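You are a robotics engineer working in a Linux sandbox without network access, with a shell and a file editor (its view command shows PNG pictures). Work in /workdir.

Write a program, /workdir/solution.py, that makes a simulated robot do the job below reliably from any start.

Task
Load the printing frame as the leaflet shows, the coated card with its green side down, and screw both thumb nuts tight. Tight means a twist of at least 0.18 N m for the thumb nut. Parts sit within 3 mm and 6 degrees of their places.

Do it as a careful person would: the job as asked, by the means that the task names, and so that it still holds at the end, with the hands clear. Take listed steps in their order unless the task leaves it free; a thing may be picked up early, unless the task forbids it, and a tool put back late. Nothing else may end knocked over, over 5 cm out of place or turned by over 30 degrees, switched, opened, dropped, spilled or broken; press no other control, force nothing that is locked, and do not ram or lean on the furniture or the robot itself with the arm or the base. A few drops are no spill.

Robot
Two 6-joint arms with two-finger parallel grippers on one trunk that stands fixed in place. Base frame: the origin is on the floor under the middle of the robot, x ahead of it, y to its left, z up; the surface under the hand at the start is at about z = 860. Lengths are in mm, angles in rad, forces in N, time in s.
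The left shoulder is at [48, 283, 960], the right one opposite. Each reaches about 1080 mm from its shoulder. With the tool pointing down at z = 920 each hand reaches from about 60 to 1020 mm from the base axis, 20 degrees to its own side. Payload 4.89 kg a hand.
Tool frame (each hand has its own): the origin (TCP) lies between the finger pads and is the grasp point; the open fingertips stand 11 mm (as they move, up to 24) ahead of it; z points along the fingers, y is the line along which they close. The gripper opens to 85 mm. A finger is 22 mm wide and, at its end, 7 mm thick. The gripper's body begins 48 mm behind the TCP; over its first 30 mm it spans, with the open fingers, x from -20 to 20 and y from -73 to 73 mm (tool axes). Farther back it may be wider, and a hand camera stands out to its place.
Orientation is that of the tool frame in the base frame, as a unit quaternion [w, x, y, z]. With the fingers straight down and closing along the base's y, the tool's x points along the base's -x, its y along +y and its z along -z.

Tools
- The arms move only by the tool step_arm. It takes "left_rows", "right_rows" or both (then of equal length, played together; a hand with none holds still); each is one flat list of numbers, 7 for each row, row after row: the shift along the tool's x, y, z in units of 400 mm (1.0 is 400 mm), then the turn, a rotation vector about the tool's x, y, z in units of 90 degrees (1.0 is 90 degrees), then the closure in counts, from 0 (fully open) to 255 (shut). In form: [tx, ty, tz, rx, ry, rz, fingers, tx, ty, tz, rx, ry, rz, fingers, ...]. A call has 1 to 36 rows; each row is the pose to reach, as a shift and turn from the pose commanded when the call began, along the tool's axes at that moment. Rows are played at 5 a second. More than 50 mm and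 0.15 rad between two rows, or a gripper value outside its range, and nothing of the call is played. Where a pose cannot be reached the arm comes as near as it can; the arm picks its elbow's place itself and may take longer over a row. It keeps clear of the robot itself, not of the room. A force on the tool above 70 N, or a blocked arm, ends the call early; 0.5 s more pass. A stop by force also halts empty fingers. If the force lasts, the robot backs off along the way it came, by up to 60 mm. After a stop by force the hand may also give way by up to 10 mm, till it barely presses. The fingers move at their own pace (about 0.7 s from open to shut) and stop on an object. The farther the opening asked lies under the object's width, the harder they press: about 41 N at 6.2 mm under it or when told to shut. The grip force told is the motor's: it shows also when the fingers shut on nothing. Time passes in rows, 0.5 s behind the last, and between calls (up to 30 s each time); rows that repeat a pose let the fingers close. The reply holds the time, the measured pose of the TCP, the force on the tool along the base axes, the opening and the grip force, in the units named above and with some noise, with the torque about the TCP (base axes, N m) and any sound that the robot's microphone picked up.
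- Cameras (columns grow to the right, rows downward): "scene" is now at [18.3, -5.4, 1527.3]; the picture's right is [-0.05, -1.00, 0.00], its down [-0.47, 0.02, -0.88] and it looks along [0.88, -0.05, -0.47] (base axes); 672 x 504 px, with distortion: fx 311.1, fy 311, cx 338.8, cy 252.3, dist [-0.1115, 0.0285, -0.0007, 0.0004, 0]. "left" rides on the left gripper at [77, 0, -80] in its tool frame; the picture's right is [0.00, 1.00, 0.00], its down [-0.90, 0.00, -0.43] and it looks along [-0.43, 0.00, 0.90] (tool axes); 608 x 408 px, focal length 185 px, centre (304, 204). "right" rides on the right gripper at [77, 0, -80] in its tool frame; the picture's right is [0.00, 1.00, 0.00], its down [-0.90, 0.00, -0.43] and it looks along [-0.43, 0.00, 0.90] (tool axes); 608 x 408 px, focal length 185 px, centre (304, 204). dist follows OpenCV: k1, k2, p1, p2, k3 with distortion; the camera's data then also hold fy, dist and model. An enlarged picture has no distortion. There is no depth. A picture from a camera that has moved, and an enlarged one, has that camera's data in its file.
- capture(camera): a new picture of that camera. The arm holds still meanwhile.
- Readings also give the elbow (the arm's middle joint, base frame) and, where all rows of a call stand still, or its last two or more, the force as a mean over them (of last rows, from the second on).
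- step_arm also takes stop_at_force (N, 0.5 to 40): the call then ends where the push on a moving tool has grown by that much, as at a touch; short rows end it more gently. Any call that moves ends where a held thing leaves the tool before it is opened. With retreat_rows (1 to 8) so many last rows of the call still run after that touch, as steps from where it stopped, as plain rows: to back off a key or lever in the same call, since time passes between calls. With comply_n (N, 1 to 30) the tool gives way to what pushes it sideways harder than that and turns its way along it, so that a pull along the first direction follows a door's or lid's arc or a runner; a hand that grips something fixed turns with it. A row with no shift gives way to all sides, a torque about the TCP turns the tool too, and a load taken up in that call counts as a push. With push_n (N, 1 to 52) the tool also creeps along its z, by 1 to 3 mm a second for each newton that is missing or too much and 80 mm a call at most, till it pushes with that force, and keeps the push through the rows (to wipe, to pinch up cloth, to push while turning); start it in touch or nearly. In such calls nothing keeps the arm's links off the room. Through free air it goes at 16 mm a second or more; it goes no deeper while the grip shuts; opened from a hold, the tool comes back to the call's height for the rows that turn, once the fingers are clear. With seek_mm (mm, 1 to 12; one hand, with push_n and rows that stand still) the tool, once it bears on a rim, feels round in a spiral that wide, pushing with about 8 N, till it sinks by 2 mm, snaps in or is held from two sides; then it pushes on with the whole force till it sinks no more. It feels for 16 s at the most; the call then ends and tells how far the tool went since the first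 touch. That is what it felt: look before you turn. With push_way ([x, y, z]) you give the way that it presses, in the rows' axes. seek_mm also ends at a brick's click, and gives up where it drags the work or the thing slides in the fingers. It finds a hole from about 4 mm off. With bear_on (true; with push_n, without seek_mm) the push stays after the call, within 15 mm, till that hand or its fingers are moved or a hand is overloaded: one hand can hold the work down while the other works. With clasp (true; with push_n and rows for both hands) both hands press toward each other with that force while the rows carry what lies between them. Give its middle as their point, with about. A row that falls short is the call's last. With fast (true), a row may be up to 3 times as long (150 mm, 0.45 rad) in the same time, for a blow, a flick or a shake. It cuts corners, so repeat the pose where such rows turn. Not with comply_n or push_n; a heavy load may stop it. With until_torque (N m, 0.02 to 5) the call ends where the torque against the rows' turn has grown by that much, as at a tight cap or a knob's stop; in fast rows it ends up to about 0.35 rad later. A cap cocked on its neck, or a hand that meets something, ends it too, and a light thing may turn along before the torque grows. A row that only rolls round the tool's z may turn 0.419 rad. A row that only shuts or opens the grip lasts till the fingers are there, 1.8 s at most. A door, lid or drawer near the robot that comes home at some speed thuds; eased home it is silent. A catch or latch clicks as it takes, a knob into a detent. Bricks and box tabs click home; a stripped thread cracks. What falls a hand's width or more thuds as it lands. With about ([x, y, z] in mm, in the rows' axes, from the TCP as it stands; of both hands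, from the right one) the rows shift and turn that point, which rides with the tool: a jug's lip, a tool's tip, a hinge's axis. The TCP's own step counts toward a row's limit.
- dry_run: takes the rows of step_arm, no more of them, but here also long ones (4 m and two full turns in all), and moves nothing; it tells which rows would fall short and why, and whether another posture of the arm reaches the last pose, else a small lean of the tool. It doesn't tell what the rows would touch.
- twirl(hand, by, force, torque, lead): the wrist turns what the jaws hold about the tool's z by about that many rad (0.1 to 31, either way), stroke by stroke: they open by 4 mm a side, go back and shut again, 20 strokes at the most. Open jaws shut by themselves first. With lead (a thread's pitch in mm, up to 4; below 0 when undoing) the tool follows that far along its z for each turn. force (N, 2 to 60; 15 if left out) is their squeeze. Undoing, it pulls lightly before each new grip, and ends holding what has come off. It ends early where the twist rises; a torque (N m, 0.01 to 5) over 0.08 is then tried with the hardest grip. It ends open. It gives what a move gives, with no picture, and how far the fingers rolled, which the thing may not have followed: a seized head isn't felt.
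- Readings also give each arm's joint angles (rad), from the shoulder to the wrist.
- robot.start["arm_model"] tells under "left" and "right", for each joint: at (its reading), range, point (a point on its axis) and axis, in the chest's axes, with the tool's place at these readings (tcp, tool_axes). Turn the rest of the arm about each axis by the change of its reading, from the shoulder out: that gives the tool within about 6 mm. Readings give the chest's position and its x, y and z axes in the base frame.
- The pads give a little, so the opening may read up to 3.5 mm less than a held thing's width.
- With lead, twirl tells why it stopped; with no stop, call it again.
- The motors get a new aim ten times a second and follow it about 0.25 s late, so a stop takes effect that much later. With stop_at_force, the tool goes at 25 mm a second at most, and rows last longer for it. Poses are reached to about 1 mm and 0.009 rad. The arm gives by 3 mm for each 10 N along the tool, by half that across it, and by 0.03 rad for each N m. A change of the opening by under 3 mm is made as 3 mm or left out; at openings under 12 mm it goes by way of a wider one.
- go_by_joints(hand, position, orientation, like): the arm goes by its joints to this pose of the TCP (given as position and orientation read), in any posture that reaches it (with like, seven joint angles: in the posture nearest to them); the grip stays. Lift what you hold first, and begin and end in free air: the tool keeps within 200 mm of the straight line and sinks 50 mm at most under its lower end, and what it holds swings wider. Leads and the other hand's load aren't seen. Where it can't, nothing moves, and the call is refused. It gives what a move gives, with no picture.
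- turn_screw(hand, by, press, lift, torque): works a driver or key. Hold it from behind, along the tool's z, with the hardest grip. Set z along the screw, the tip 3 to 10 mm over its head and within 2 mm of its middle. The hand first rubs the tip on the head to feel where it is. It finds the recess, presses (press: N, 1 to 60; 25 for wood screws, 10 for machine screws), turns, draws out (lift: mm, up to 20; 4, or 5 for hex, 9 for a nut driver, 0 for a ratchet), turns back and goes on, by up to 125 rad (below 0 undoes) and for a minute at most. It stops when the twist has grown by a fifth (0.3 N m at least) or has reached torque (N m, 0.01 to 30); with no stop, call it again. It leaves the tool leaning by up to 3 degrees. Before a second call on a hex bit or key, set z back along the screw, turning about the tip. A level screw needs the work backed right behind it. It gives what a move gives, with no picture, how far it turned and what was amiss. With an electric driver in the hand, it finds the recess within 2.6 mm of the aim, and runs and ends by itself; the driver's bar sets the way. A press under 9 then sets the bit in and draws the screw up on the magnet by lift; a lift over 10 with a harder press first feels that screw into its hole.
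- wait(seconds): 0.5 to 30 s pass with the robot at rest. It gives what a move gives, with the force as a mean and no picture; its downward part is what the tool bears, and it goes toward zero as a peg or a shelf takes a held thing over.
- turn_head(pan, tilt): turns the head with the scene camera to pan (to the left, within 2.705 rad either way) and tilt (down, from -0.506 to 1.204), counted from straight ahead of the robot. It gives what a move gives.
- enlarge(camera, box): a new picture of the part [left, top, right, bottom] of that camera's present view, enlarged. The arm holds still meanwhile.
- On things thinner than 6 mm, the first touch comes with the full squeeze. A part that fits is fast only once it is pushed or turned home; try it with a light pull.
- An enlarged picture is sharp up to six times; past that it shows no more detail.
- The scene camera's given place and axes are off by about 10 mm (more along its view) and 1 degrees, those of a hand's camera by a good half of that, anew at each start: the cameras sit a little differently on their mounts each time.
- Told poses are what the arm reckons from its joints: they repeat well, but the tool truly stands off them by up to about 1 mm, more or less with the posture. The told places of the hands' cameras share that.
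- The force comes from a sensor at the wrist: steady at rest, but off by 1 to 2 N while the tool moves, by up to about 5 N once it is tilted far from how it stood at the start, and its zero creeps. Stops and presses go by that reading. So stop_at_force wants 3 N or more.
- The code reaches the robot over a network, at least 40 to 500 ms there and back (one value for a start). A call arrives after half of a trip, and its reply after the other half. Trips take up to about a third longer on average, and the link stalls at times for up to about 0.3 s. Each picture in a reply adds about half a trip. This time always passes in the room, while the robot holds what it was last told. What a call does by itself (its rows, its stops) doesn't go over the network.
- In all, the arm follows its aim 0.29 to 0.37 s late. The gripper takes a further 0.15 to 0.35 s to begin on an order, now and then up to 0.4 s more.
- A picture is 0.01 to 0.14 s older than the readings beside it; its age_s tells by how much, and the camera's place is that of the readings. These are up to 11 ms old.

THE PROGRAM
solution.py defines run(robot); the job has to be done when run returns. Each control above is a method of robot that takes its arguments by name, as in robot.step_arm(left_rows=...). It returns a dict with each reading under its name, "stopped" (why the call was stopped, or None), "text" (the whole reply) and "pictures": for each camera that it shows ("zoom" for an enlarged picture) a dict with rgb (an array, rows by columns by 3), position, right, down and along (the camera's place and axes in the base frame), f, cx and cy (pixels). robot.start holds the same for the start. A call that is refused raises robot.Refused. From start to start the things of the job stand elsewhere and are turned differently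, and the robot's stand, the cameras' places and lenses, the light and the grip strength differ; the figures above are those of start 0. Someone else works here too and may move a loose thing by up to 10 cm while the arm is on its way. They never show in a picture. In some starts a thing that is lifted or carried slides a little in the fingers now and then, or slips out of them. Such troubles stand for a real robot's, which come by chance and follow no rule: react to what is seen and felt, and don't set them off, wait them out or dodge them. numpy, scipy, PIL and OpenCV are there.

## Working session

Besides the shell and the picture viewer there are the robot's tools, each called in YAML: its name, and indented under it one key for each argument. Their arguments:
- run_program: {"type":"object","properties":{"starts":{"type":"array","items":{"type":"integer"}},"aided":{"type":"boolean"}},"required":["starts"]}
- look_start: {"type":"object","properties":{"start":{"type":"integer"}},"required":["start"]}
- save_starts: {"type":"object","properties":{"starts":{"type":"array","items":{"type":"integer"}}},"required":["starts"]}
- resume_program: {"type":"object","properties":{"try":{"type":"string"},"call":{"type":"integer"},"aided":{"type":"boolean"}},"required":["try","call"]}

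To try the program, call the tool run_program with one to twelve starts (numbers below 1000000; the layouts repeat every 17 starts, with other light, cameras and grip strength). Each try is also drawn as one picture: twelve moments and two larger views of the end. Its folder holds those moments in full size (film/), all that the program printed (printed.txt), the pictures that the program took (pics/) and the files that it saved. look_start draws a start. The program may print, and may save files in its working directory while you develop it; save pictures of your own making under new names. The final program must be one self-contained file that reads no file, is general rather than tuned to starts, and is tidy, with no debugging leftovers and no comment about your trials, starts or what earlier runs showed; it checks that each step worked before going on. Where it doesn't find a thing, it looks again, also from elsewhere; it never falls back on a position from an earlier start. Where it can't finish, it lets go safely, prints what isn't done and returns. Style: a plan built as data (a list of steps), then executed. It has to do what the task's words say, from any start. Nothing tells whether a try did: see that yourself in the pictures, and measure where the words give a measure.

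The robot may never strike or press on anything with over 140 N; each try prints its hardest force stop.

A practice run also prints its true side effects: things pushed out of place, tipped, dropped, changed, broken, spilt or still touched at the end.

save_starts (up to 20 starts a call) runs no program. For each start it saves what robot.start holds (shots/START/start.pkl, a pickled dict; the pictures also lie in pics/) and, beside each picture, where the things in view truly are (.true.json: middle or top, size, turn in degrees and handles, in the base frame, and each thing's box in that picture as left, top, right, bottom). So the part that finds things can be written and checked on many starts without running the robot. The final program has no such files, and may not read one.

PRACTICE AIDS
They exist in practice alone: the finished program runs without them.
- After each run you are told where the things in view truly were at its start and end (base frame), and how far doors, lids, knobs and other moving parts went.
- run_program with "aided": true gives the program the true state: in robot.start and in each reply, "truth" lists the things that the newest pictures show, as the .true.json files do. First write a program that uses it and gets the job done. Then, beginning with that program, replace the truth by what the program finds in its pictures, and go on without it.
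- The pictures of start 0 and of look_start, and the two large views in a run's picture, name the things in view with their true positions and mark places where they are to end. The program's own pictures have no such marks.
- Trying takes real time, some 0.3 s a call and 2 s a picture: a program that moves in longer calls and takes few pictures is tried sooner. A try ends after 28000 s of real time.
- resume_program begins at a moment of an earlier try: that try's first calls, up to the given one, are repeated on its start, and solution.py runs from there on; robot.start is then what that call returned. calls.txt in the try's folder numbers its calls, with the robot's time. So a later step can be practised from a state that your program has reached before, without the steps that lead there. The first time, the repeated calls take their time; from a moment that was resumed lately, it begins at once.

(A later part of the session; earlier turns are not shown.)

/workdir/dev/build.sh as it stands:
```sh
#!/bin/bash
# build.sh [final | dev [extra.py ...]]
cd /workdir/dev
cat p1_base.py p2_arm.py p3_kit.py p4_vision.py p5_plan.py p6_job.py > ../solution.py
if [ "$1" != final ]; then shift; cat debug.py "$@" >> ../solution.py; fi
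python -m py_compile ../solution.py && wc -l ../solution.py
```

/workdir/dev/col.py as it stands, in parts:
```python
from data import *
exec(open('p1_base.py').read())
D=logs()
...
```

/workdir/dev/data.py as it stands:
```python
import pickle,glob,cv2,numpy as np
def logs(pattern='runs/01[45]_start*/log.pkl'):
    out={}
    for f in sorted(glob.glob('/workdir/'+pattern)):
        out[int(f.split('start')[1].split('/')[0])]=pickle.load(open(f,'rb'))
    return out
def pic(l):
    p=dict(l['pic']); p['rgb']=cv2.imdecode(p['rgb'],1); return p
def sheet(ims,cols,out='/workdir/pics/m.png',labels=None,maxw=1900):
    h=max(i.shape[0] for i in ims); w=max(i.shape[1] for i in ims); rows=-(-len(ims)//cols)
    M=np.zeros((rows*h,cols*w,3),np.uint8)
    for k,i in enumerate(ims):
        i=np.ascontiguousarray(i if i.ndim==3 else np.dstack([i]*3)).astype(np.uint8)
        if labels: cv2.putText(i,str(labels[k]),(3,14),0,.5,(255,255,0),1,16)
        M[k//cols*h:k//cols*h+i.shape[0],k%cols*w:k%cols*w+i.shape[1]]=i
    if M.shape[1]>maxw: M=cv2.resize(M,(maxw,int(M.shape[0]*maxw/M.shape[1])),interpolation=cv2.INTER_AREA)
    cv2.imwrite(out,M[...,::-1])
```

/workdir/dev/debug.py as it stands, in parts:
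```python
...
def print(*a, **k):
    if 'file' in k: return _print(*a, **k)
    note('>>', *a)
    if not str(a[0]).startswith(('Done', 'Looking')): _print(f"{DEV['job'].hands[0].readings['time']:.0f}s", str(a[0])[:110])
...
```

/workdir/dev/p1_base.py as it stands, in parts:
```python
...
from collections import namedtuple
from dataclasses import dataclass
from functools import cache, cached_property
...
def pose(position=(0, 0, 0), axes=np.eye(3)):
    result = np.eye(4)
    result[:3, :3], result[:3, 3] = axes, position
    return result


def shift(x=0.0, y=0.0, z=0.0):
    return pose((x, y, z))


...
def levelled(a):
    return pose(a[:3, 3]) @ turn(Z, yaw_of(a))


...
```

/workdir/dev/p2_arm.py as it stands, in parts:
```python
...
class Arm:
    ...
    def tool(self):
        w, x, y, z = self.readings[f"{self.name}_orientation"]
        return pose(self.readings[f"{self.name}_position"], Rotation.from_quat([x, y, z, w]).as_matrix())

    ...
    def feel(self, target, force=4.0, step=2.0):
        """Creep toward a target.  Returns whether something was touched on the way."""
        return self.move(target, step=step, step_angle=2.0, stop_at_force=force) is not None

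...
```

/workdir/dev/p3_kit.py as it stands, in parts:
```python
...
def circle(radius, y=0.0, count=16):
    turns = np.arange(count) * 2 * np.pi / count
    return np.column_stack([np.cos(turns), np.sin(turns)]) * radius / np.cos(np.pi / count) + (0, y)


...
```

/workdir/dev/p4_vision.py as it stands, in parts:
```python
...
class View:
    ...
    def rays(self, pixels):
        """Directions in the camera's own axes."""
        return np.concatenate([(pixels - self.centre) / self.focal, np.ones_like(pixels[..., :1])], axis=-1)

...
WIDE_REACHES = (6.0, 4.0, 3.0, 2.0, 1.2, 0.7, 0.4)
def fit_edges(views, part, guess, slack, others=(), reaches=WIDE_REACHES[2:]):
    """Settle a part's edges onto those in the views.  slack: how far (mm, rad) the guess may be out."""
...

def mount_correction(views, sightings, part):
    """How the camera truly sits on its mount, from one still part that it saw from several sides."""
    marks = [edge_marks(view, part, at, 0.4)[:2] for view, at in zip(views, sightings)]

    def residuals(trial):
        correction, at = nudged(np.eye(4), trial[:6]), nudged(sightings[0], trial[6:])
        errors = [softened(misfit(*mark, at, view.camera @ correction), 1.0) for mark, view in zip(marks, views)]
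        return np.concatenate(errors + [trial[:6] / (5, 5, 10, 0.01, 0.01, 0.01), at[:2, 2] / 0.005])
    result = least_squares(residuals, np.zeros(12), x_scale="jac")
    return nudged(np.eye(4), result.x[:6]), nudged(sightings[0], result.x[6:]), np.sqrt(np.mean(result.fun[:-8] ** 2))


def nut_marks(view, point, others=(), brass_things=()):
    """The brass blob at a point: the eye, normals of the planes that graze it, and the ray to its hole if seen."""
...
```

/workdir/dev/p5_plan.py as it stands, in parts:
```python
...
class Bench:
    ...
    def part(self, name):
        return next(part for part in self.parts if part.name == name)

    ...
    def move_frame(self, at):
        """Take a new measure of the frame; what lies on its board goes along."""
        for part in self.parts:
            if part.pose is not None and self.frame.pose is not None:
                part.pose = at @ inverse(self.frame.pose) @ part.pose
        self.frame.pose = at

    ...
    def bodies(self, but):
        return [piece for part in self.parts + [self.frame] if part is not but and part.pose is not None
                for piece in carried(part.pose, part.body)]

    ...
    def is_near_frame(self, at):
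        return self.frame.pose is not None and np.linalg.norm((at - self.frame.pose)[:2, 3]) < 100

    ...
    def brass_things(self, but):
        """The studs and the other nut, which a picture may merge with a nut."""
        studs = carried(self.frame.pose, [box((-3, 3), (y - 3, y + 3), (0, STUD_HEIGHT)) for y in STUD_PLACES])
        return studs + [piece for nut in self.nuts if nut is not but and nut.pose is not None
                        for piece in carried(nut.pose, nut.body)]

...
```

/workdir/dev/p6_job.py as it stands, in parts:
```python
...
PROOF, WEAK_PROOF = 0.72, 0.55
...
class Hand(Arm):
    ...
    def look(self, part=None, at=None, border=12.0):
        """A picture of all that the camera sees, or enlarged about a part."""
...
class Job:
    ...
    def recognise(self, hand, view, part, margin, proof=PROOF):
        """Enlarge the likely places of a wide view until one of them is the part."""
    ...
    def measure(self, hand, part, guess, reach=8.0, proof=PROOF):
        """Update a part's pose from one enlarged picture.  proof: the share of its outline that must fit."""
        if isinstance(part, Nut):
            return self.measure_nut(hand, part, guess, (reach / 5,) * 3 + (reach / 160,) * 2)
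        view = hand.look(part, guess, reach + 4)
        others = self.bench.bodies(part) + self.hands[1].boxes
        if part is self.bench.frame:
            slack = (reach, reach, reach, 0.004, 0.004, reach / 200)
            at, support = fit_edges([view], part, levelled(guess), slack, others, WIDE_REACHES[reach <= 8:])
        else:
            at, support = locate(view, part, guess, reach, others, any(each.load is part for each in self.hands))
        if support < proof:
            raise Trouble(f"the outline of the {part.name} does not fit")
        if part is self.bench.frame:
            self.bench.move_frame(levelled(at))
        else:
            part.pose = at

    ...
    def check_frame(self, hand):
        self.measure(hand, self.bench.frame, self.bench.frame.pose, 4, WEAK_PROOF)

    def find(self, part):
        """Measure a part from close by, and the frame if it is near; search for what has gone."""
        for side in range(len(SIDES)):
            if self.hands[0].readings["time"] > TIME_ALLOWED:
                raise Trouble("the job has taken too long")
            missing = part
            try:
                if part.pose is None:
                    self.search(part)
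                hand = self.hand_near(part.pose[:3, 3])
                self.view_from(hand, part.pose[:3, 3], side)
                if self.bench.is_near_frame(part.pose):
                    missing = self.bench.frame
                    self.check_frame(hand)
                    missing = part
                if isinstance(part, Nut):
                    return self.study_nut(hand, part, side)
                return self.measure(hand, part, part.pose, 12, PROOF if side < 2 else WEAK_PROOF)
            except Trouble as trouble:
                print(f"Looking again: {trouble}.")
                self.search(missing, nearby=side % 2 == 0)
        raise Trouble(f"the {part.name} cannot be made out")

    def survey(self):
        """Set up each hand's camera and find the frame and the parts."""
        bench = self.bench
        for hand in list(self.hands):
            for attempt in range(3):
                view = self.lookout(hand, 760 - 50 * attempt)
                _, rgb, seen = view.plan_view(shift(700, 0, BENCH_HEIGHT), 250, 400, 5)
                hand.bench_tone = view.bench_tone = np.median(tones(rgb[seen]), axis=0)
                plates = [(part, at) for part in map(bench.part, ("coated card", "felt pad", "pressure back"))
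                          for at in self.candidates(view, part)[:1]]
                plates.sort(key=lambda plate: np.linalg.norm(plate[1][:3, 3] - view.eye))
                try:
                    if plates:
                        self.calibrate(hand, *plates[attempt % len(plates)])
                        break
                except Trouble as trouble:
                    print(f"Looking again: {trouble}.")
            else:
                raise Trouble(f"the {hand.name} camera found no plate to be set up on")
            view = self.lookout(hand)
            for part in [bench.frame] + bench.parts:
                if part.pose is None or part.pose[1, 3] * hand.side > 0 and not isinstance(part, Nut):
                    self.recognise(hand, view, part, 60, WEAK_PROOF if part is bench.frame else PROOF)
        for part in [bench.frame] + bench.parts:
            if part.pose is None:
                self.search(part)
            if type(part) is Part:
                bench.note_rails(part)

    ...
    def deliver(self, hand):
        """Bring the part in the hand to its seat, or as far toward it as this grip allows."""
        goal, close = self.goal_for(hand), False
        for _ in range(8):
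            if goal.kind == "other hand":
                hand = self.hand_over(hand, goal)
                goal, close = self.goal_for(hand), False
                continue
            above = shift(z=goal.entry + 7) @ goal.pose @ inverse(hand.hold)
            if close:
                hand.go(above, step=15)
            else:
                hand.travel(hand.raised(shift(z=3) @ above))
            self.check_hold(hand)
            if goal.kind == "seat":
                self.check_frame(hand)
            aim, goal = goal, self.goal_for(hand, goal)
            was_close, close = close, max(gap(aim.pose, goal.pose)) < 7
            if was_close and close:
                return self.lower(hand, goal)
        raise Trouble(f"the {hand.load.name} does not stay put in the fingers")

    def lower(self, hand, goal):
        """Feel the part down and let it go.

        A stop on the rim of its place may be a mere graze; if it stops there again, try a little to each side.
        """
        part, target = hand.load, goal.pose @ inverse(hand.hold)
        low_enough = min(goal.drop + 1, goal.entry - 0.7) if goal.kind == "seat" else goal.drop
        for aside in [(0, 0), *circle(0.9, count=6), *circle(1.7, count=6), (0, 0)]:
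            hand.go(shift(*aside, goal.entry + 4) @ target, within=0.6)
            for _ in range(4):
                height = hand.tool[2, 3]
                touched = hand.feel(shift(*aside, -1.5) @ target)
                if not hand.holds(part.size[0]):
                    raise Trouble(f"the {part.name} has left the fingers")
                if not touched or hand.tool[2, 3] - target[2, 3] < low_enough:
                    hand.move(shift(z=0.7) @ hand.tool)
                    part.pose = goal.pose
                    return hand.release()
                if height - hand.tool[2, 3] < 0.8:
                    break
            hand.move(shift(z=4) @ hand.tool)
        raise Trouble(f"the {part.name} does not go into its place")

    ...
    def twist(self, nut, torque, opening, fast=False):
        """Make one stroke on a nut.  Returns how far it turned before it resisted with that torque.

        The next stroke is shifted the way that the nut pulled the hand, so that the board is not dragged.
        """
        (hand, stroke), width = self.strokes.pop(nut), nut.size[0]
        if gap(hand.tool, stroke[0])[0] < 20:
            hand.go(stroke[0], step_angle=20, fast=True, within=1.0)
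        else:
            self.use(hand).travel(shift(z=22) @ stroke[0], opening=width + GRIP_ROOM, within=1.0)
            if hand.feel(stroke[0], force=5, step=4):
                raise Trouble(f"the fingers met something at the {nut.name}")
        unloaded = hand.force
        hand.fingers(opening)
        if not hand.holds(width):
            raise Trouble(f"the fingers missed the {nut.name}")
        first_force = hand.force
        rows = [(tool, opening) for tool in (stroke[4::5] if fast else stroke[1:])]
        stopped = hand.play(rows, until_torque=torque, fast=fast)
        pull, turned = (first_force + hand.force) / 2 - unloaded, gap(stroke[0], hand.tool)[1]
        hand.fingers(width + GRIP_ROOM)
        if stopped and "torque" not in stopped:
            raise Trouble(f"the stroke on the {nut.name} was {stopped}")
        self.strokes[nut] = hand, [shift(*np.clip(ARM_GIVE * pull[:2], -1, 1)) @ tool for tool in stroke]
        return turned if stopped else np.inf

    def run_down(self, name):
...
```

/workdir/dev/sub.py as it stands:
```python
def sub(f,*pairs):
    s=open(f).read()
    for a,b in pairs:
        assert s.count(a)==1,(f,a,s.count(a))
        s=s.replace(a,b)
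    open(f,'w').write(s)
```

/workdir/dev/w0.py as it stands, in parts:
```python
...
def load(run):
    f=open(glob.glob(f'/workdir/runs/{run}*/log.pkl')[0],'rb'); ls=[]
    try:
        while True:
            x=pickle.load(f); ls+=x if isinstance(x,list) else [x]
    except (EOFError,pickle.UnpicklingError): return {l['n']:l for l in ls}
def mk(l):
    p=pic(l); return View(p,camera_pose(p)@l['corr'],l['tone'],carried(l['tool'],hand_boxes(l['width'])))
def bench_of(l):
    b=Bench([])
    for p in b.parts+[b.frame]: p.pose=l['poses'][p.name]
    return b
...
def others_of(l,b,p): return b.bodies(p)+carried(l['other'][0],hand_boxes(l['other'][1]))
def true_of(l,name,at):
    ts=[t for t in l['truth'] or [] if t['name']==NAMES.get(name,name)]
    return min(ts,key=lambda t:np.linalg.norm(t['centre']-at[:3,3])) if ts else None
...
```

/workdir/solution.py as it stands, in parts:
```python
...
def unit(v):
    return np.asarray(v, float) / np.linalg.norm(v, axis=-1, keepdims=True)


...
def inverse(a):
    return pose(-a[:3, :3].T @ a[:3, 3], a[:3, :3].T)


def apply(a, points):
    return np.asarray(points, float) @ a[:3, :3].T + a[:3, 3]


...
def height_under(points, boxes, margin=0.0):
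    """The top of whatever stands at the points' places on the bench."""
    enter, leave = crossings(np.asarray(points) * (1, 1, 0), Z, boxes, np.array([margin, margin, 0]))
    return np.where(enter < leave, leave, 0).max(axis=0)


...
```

View /workdir/pics/m.png

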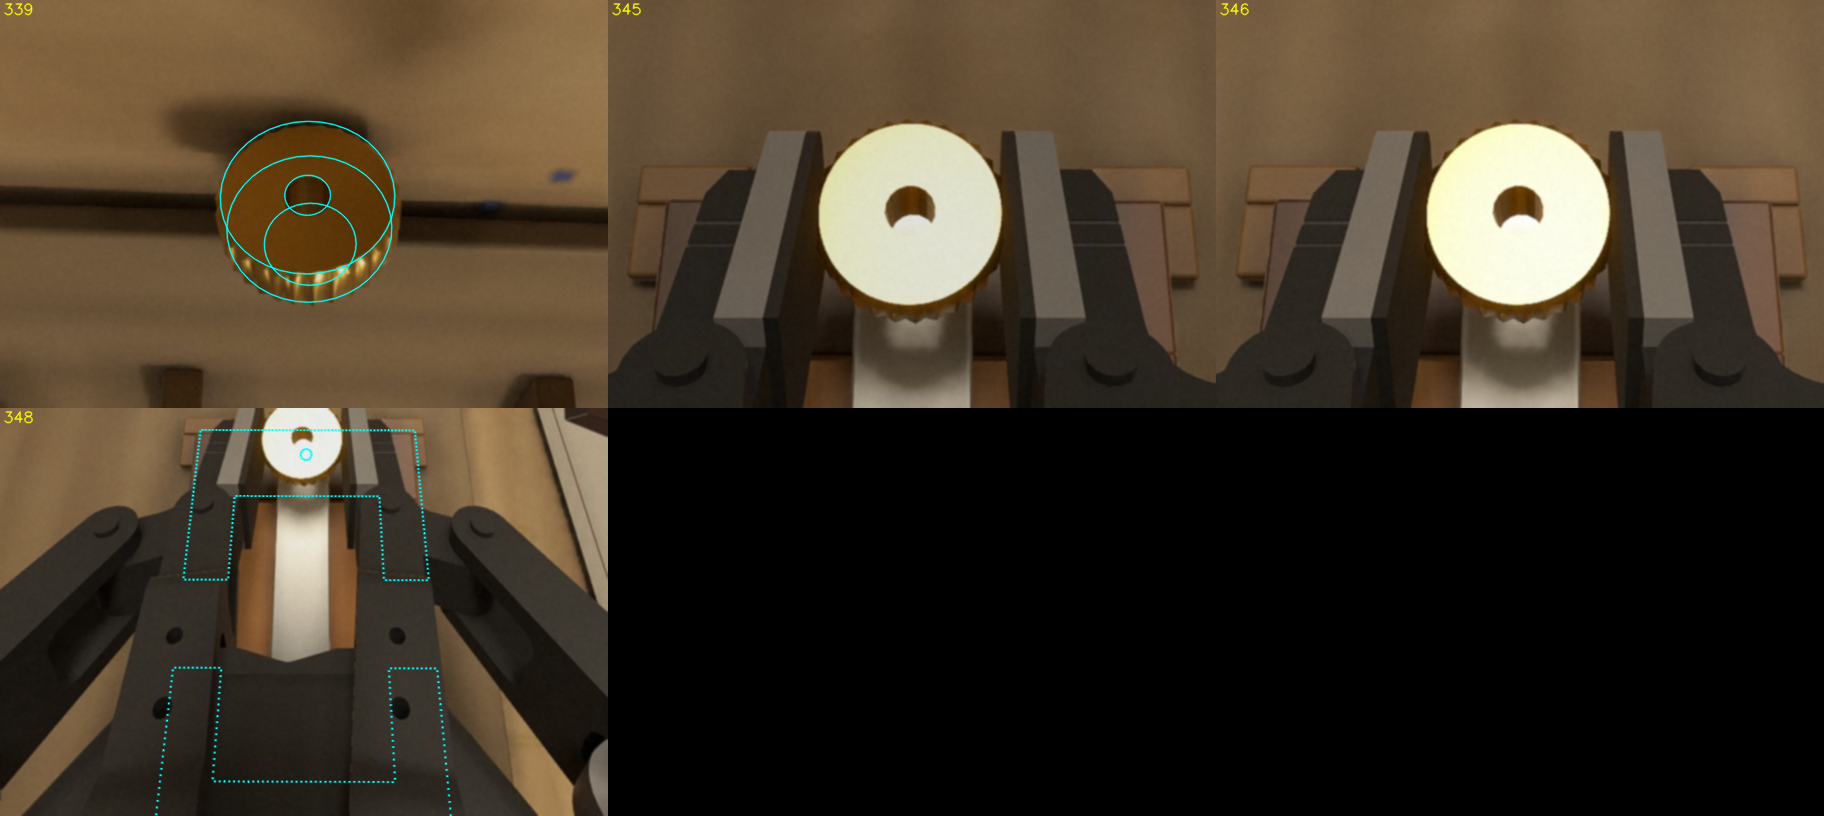

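```bash
cd /workdir/dev; python w0.py 029_start18 13 14 33 50
```

```text
(no output)
```

View /workdir/pics/m.png

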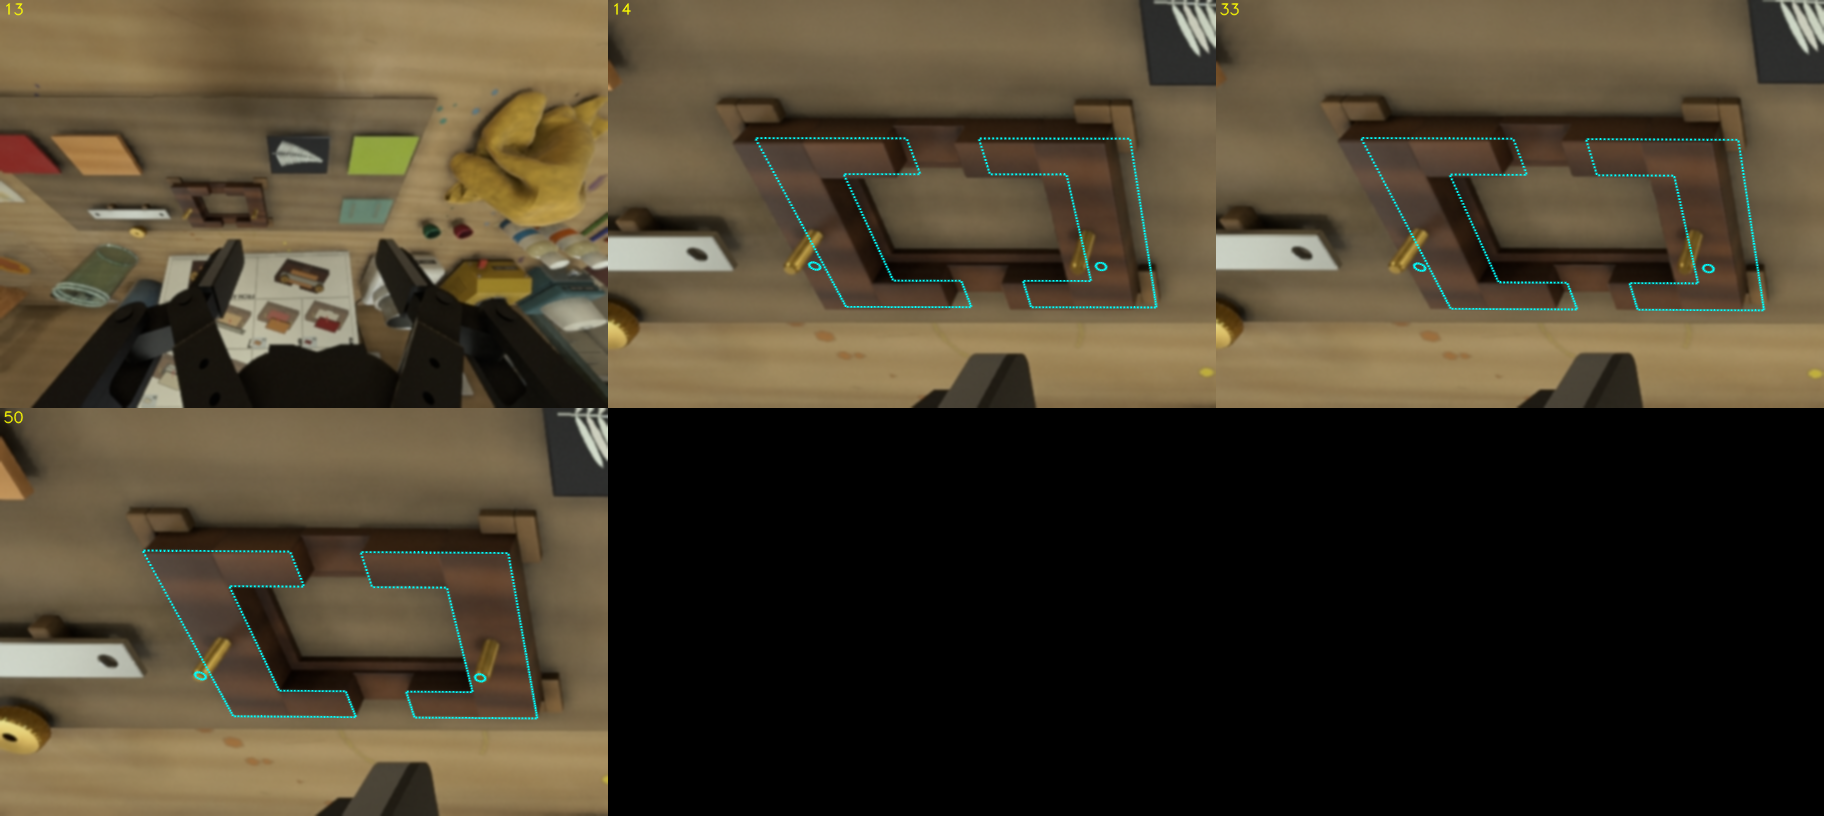

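```bash
cd /workdir; ls runs/029_start28; grep -n "^ *45[3-9]\b" runs/029_start28/calls.txt | cut -c1-400; sed -n 1,3p runs/029_start28/calls.txt | cut -c1-300; python - <<'E'
import pickle,numpy as np
np.set_printoptions(precision=2,suppress=True)
e=pickle.load(open('/workdir/runs/029_start28/errs.pkl','rb'))
for i,x in enumerate(e):
    if abs(x[3][2])>3: print(i,x)
E
```

```text
calls.txt
dev.txt
errs.pkl
film
film.png
log.pkl
pics
printed.txt
solution.py
states.pkl
453:453 977.5 s enlarge
454:454 979.4 s step_arm
455:455 981.4 s step_arm
456:456 983.6 s step_arm
457:457 985.0 s step_arm
458:458 986.6 s step_arm
459:459 988.4 s step_arm
1 2.5 s step_arm
2 5.6 s step_arm
3 6.0 s enlarge
329 ('right', False, array([0.1, 0.5, 2. ]), array([ 0.19,  0.45, 10.37]), array([ 0.  , -0.01,  0.01]))
330 ('right', False, array([-0.1,  0. , -0.1]), array([0.08, 0.45, 9.57]), array([ 0.  , -0.01,  0.01]))
331 ('right', False, array([-0.2, -0.1,  1. ]), array([-0.12,  0.35, 10.57]), array([ 0.  , -0.01,  0.01]))
```

```bash
cd /workdir/dev; cp -r /workdir/dev /workdir/dev_bak_029 2>/dev/null; python - <<'E'
from sub import sub
sub('p4_vision.py', ('''def mount_correction(views''', '''def locate_frame(view, frame, guess, reach, others):
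    """The level pose of the frame within a reach of a guess, and its support.  A rough guess is tried to all sides."""
    rough, slack, fits = reach > 8, (reach, reach, reach, 0.004, 0.004, reach / 200), []
    for aside in [(0, 0), *circle(6.0, count=4)][:5 if rough else 1]:
        fits.append(fit_edges([view], frame, levelled(guess) @ shift(*aside), slack, others, WIDE_REACHES[not rough:]))
        if fits[-1][1] > 0.8:
            break
    at, support = max(fits, key=lambda fit: fit[1])
    return levelled(at), support


def mount_correction(views'''))
sub('p6_job.py',
('''            slack = (reach, reach, reach, 0.004, 0.004, reach / 200)
            at, support = fit_edges([view], part, levelled(guess), slack, others, WIDE_REACHES[reach <= 8:])
''', '''            at, support = locate_frame(view, part, guess, reach, others)
'''),
('''            self.bench.move_frame(levelled(at))''', '''            self.bench.move_frame(at)'''),
('''                if part.pose is None or part.pose[1, 3] * hand.side > 0 and not isinstance(part, Nut):
                    self.recognise(hand, view, part, 60, WEAK_PROOF if part is bench.frame else PROOF)
''', '''                if part.pose is None or part.pose[1, 3] * hand.side > 0 and not isinstance(part, Nut):
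                    self.recognise(hand, view, part, 60, WEAK_PROOF if part is bench.frame else PROOF)
                if bench.frame.pose is None:
                    break
'''),
('''            if goal.kind == "seat":
                self.check_frame(hand)
            aim, goal''', '''            if goal.kind == "seat":
                self.recheck_frame(hand)
            aim, goal'''),
('''        if self.bench.is_near_frame(part.pose):
            self.check_frame(hand)
        before = part.pose''', '''        if self.bench.is_near_frame(part.pose):
            self.recheck_frame(hand)
        before = part.pose'''),
('''    def find(self, part):''', '''    def recheck_frame(self, hand):
        """Like check_frame, but where the hand hides too much of the frame, the last measure stands."""
        with suppress(Trouble):
            self.check_frame(hand)

    def find(self, part):'''),
('''if goal.kind == "seat" else goal.drop
''', '''if goal.kind == "seat" else goal.drop + 4
'''),
('''                touched = hand.feel(shift(*aside, -1.5) @ target)
''', '''                hand.feel(shift(*aside, -1.5) @ target)
'''),
('''                if not touched or hand.tool[2, 3] - target[2, 3] < low_enough:''', '''                if hand.tool[2, 3] - target[2, 3] < low_enough:'''),
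)
sub('p1_base.py', ('from dataclasses', 'from contextlib import suppress\nfrom dataclasses'))
E
grep -n "low_enough" p6_job.py
```

```text
379:        low_enough = min(goal.drop + 1, goal.entry - 0.7) if goal.kind == "seat" else goal.drop + 4
387:                if hand.tool[2, 3] - target[2, 3] < low_enough:
```

```bash
cd /workdir/dev; python - <<'E'
from sub import sub
sub('p6_job.py',
('''        """Like check_frame, but where the hand hides too much of the frame, the last measure stands."""
        with suppress(Trouble):
            self.check_frame(hand)
''', '''        """Measure the frame, also if it has been moved; where the hand hides it, the last measure stands."""
        try:
            self.check_frame(hand)
        except Trouble:
            self.recognise(hand, hand.look(), self.bench.frame, 90)
'''),
('''else goal.drop + 4
''', '''else np.inf
'''))
sub('p1_base.py', ('from contextlib import suppress\n', ''))
E
cat > w15.py <<'E'
from w0 import *
for run,ns in (('029_start18',(14,33,50)),):
    L=load(run)
    for n in ns:
        l=L[n]; v=mk(l); b=bench_of(l); name,guess,reach=l['ctx']; t0=time.time()
        at,s=locate_frame(v,b.frame,guess,reach,others_of(l,b,b.frame))
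        print(n,name,reach,guess[:3,3],at[:3,3],round(s,2),true_of(l,'frame',at)['centre'],round(time.time()-t0,1))
E
python w15.py; ./build.sh final; python -m pyflakes ../solution.py 2>&1 | head; python - <<'E'
import re,collections
s=open('/workdir/solution.py').read()
names=set(re.findall(r'def (\w+)',s))|set(re.findall(r'^\s*([A-Z][A-Z_]+)\b',s,re.M))|set(re.findall(r'\b([A-Z][A-Z_]{2,})\b',s))
c=collections.Counter(re.findall(r'\w+',s))
print([n for n in names if c[n]<2]); print(max(map(len,s.split('\n'))), sum(len(l)>120 for l in s.split('\n')))
E
```

```text
14 frame 20 [873.76  37.76 886.  ] [876.49  27.25 885.02] 0.93 [875.0, 30.0, 888.0] 1.8
33 frame 20 [874.19  38.21 886.  ] [876.11  27.79 884.5 ] 0.92 [875.0, 30.0, 888.0] 1.7
50 frame 20 [872.96  32.08 886.  ] [877.42  28.08 882.46] 0.91 [875.0, 30.0, 888.0] 0.3
1528 ../solution.py
python3.13: No module named pyflakes
['MORPH_ELLIPSE', 'BORDER_REPLICATE', 'INTER_LINEAR']
123 5
```

```bash
cd /workdir/dev; awk 'length>120{print FILENAME": "FNR": "$0}' p[1-6]*.py
```

```text
p4_vision.py: 244:     planes = unit(np.cross(view.rays(rim + outward[:, ::-1] * (-1, 1)), view.rays(rim)))[true_rim] @ view.camera[:3, :3].T
p5_plan.py: 157:         rise, wary_rise = (np.max(height_under(low, near, room) - low[:, 2], initial=0) for room in (margin, margin + 1))
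p5_plan.py: 238:             tip, run, spare = (part.size[2] / 2 * Z, way + 4 * ahead, 1.0) if pressing else (behind, way + 10 * ahead, 6.5)
p6_job.py: 115:             point = apply(board, np.clip(apply(inverse(board), point), (-400, 50 - half[1], 10), (*(half[:2] - 50), 25)))
p6_job.py: 182:         return nut_marks(hand.look(nut, guess, border), guess[:3, 3], self.bench.bodies(nut), self.bench.brass_things(nut))
```

```bash
cd /workdir/dev; python - <<'E'
from sub import sub
sub('p4_vision.py',('''    planes = unit(np.cross(view.rays(rim + outward[:, ::-1] * (-1, 1)), view.rays(rim)))[true_rim] @ view.camera[:3, :3].T
''','''    grazing = unit(np.cross(view.rays(rim + outward[:, ::-1] * (-1, 1)), view.rays(rim)))
    planes = grazing[true_rim] @ view.camera[:3, :3].T
'''))
sub('p5_plan.py',('''        rise, wary_rise = (np.max(height_under(low, near, room) - low[:, 2], initial=0) for room in (margin, margin + 1))
''','''        rise, wary_rise = (np.max(height_under(low, near, room) - low[:, 2], initial=0)
                           for room in (margin, margin + 1))
'''),
('''            tip, run, spare = (part.size[2] / 2 * Z, way + 4 * ahead, 1.0) if pressing else (behind, way + 10 * ahead, 6.5)
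''','''            tip, beyond, spare = (part.size[2] / 2 * Z, 4, 1.0) if pressing else (behind, 10, 6.5)
            run = way + beyond * ahead
'''))
sub('p6_job.py',('''            point = apply(board, np.clip(apply(inverse(board), point), (-400, 50 - half[1], 10), (*(half[:2] - 50), 25)))
''','''            limits = (-400, 50 - half[1], 10), (half[0] - 50, half[1] - 50, 25)
            point = apply(board, np.clip(apply(inverse(board), point), *limits))
'''),
('''        return nut_marks(hand.look(nut, guess, border), guess[:3, 3], self.bench.bodies(nut), self.bench.brass_things(nut))
''','''        view = hand.look(nut, guess, border)
        return nut_marks(view, guess[:3, 3], self.bench.bodies(nut), self.bench.brass_things(nut))
'''))
E
./build.sh final; cp ../solution.py /workdir/dev/final_030.py
```

```text
1533 ../solution.py
```

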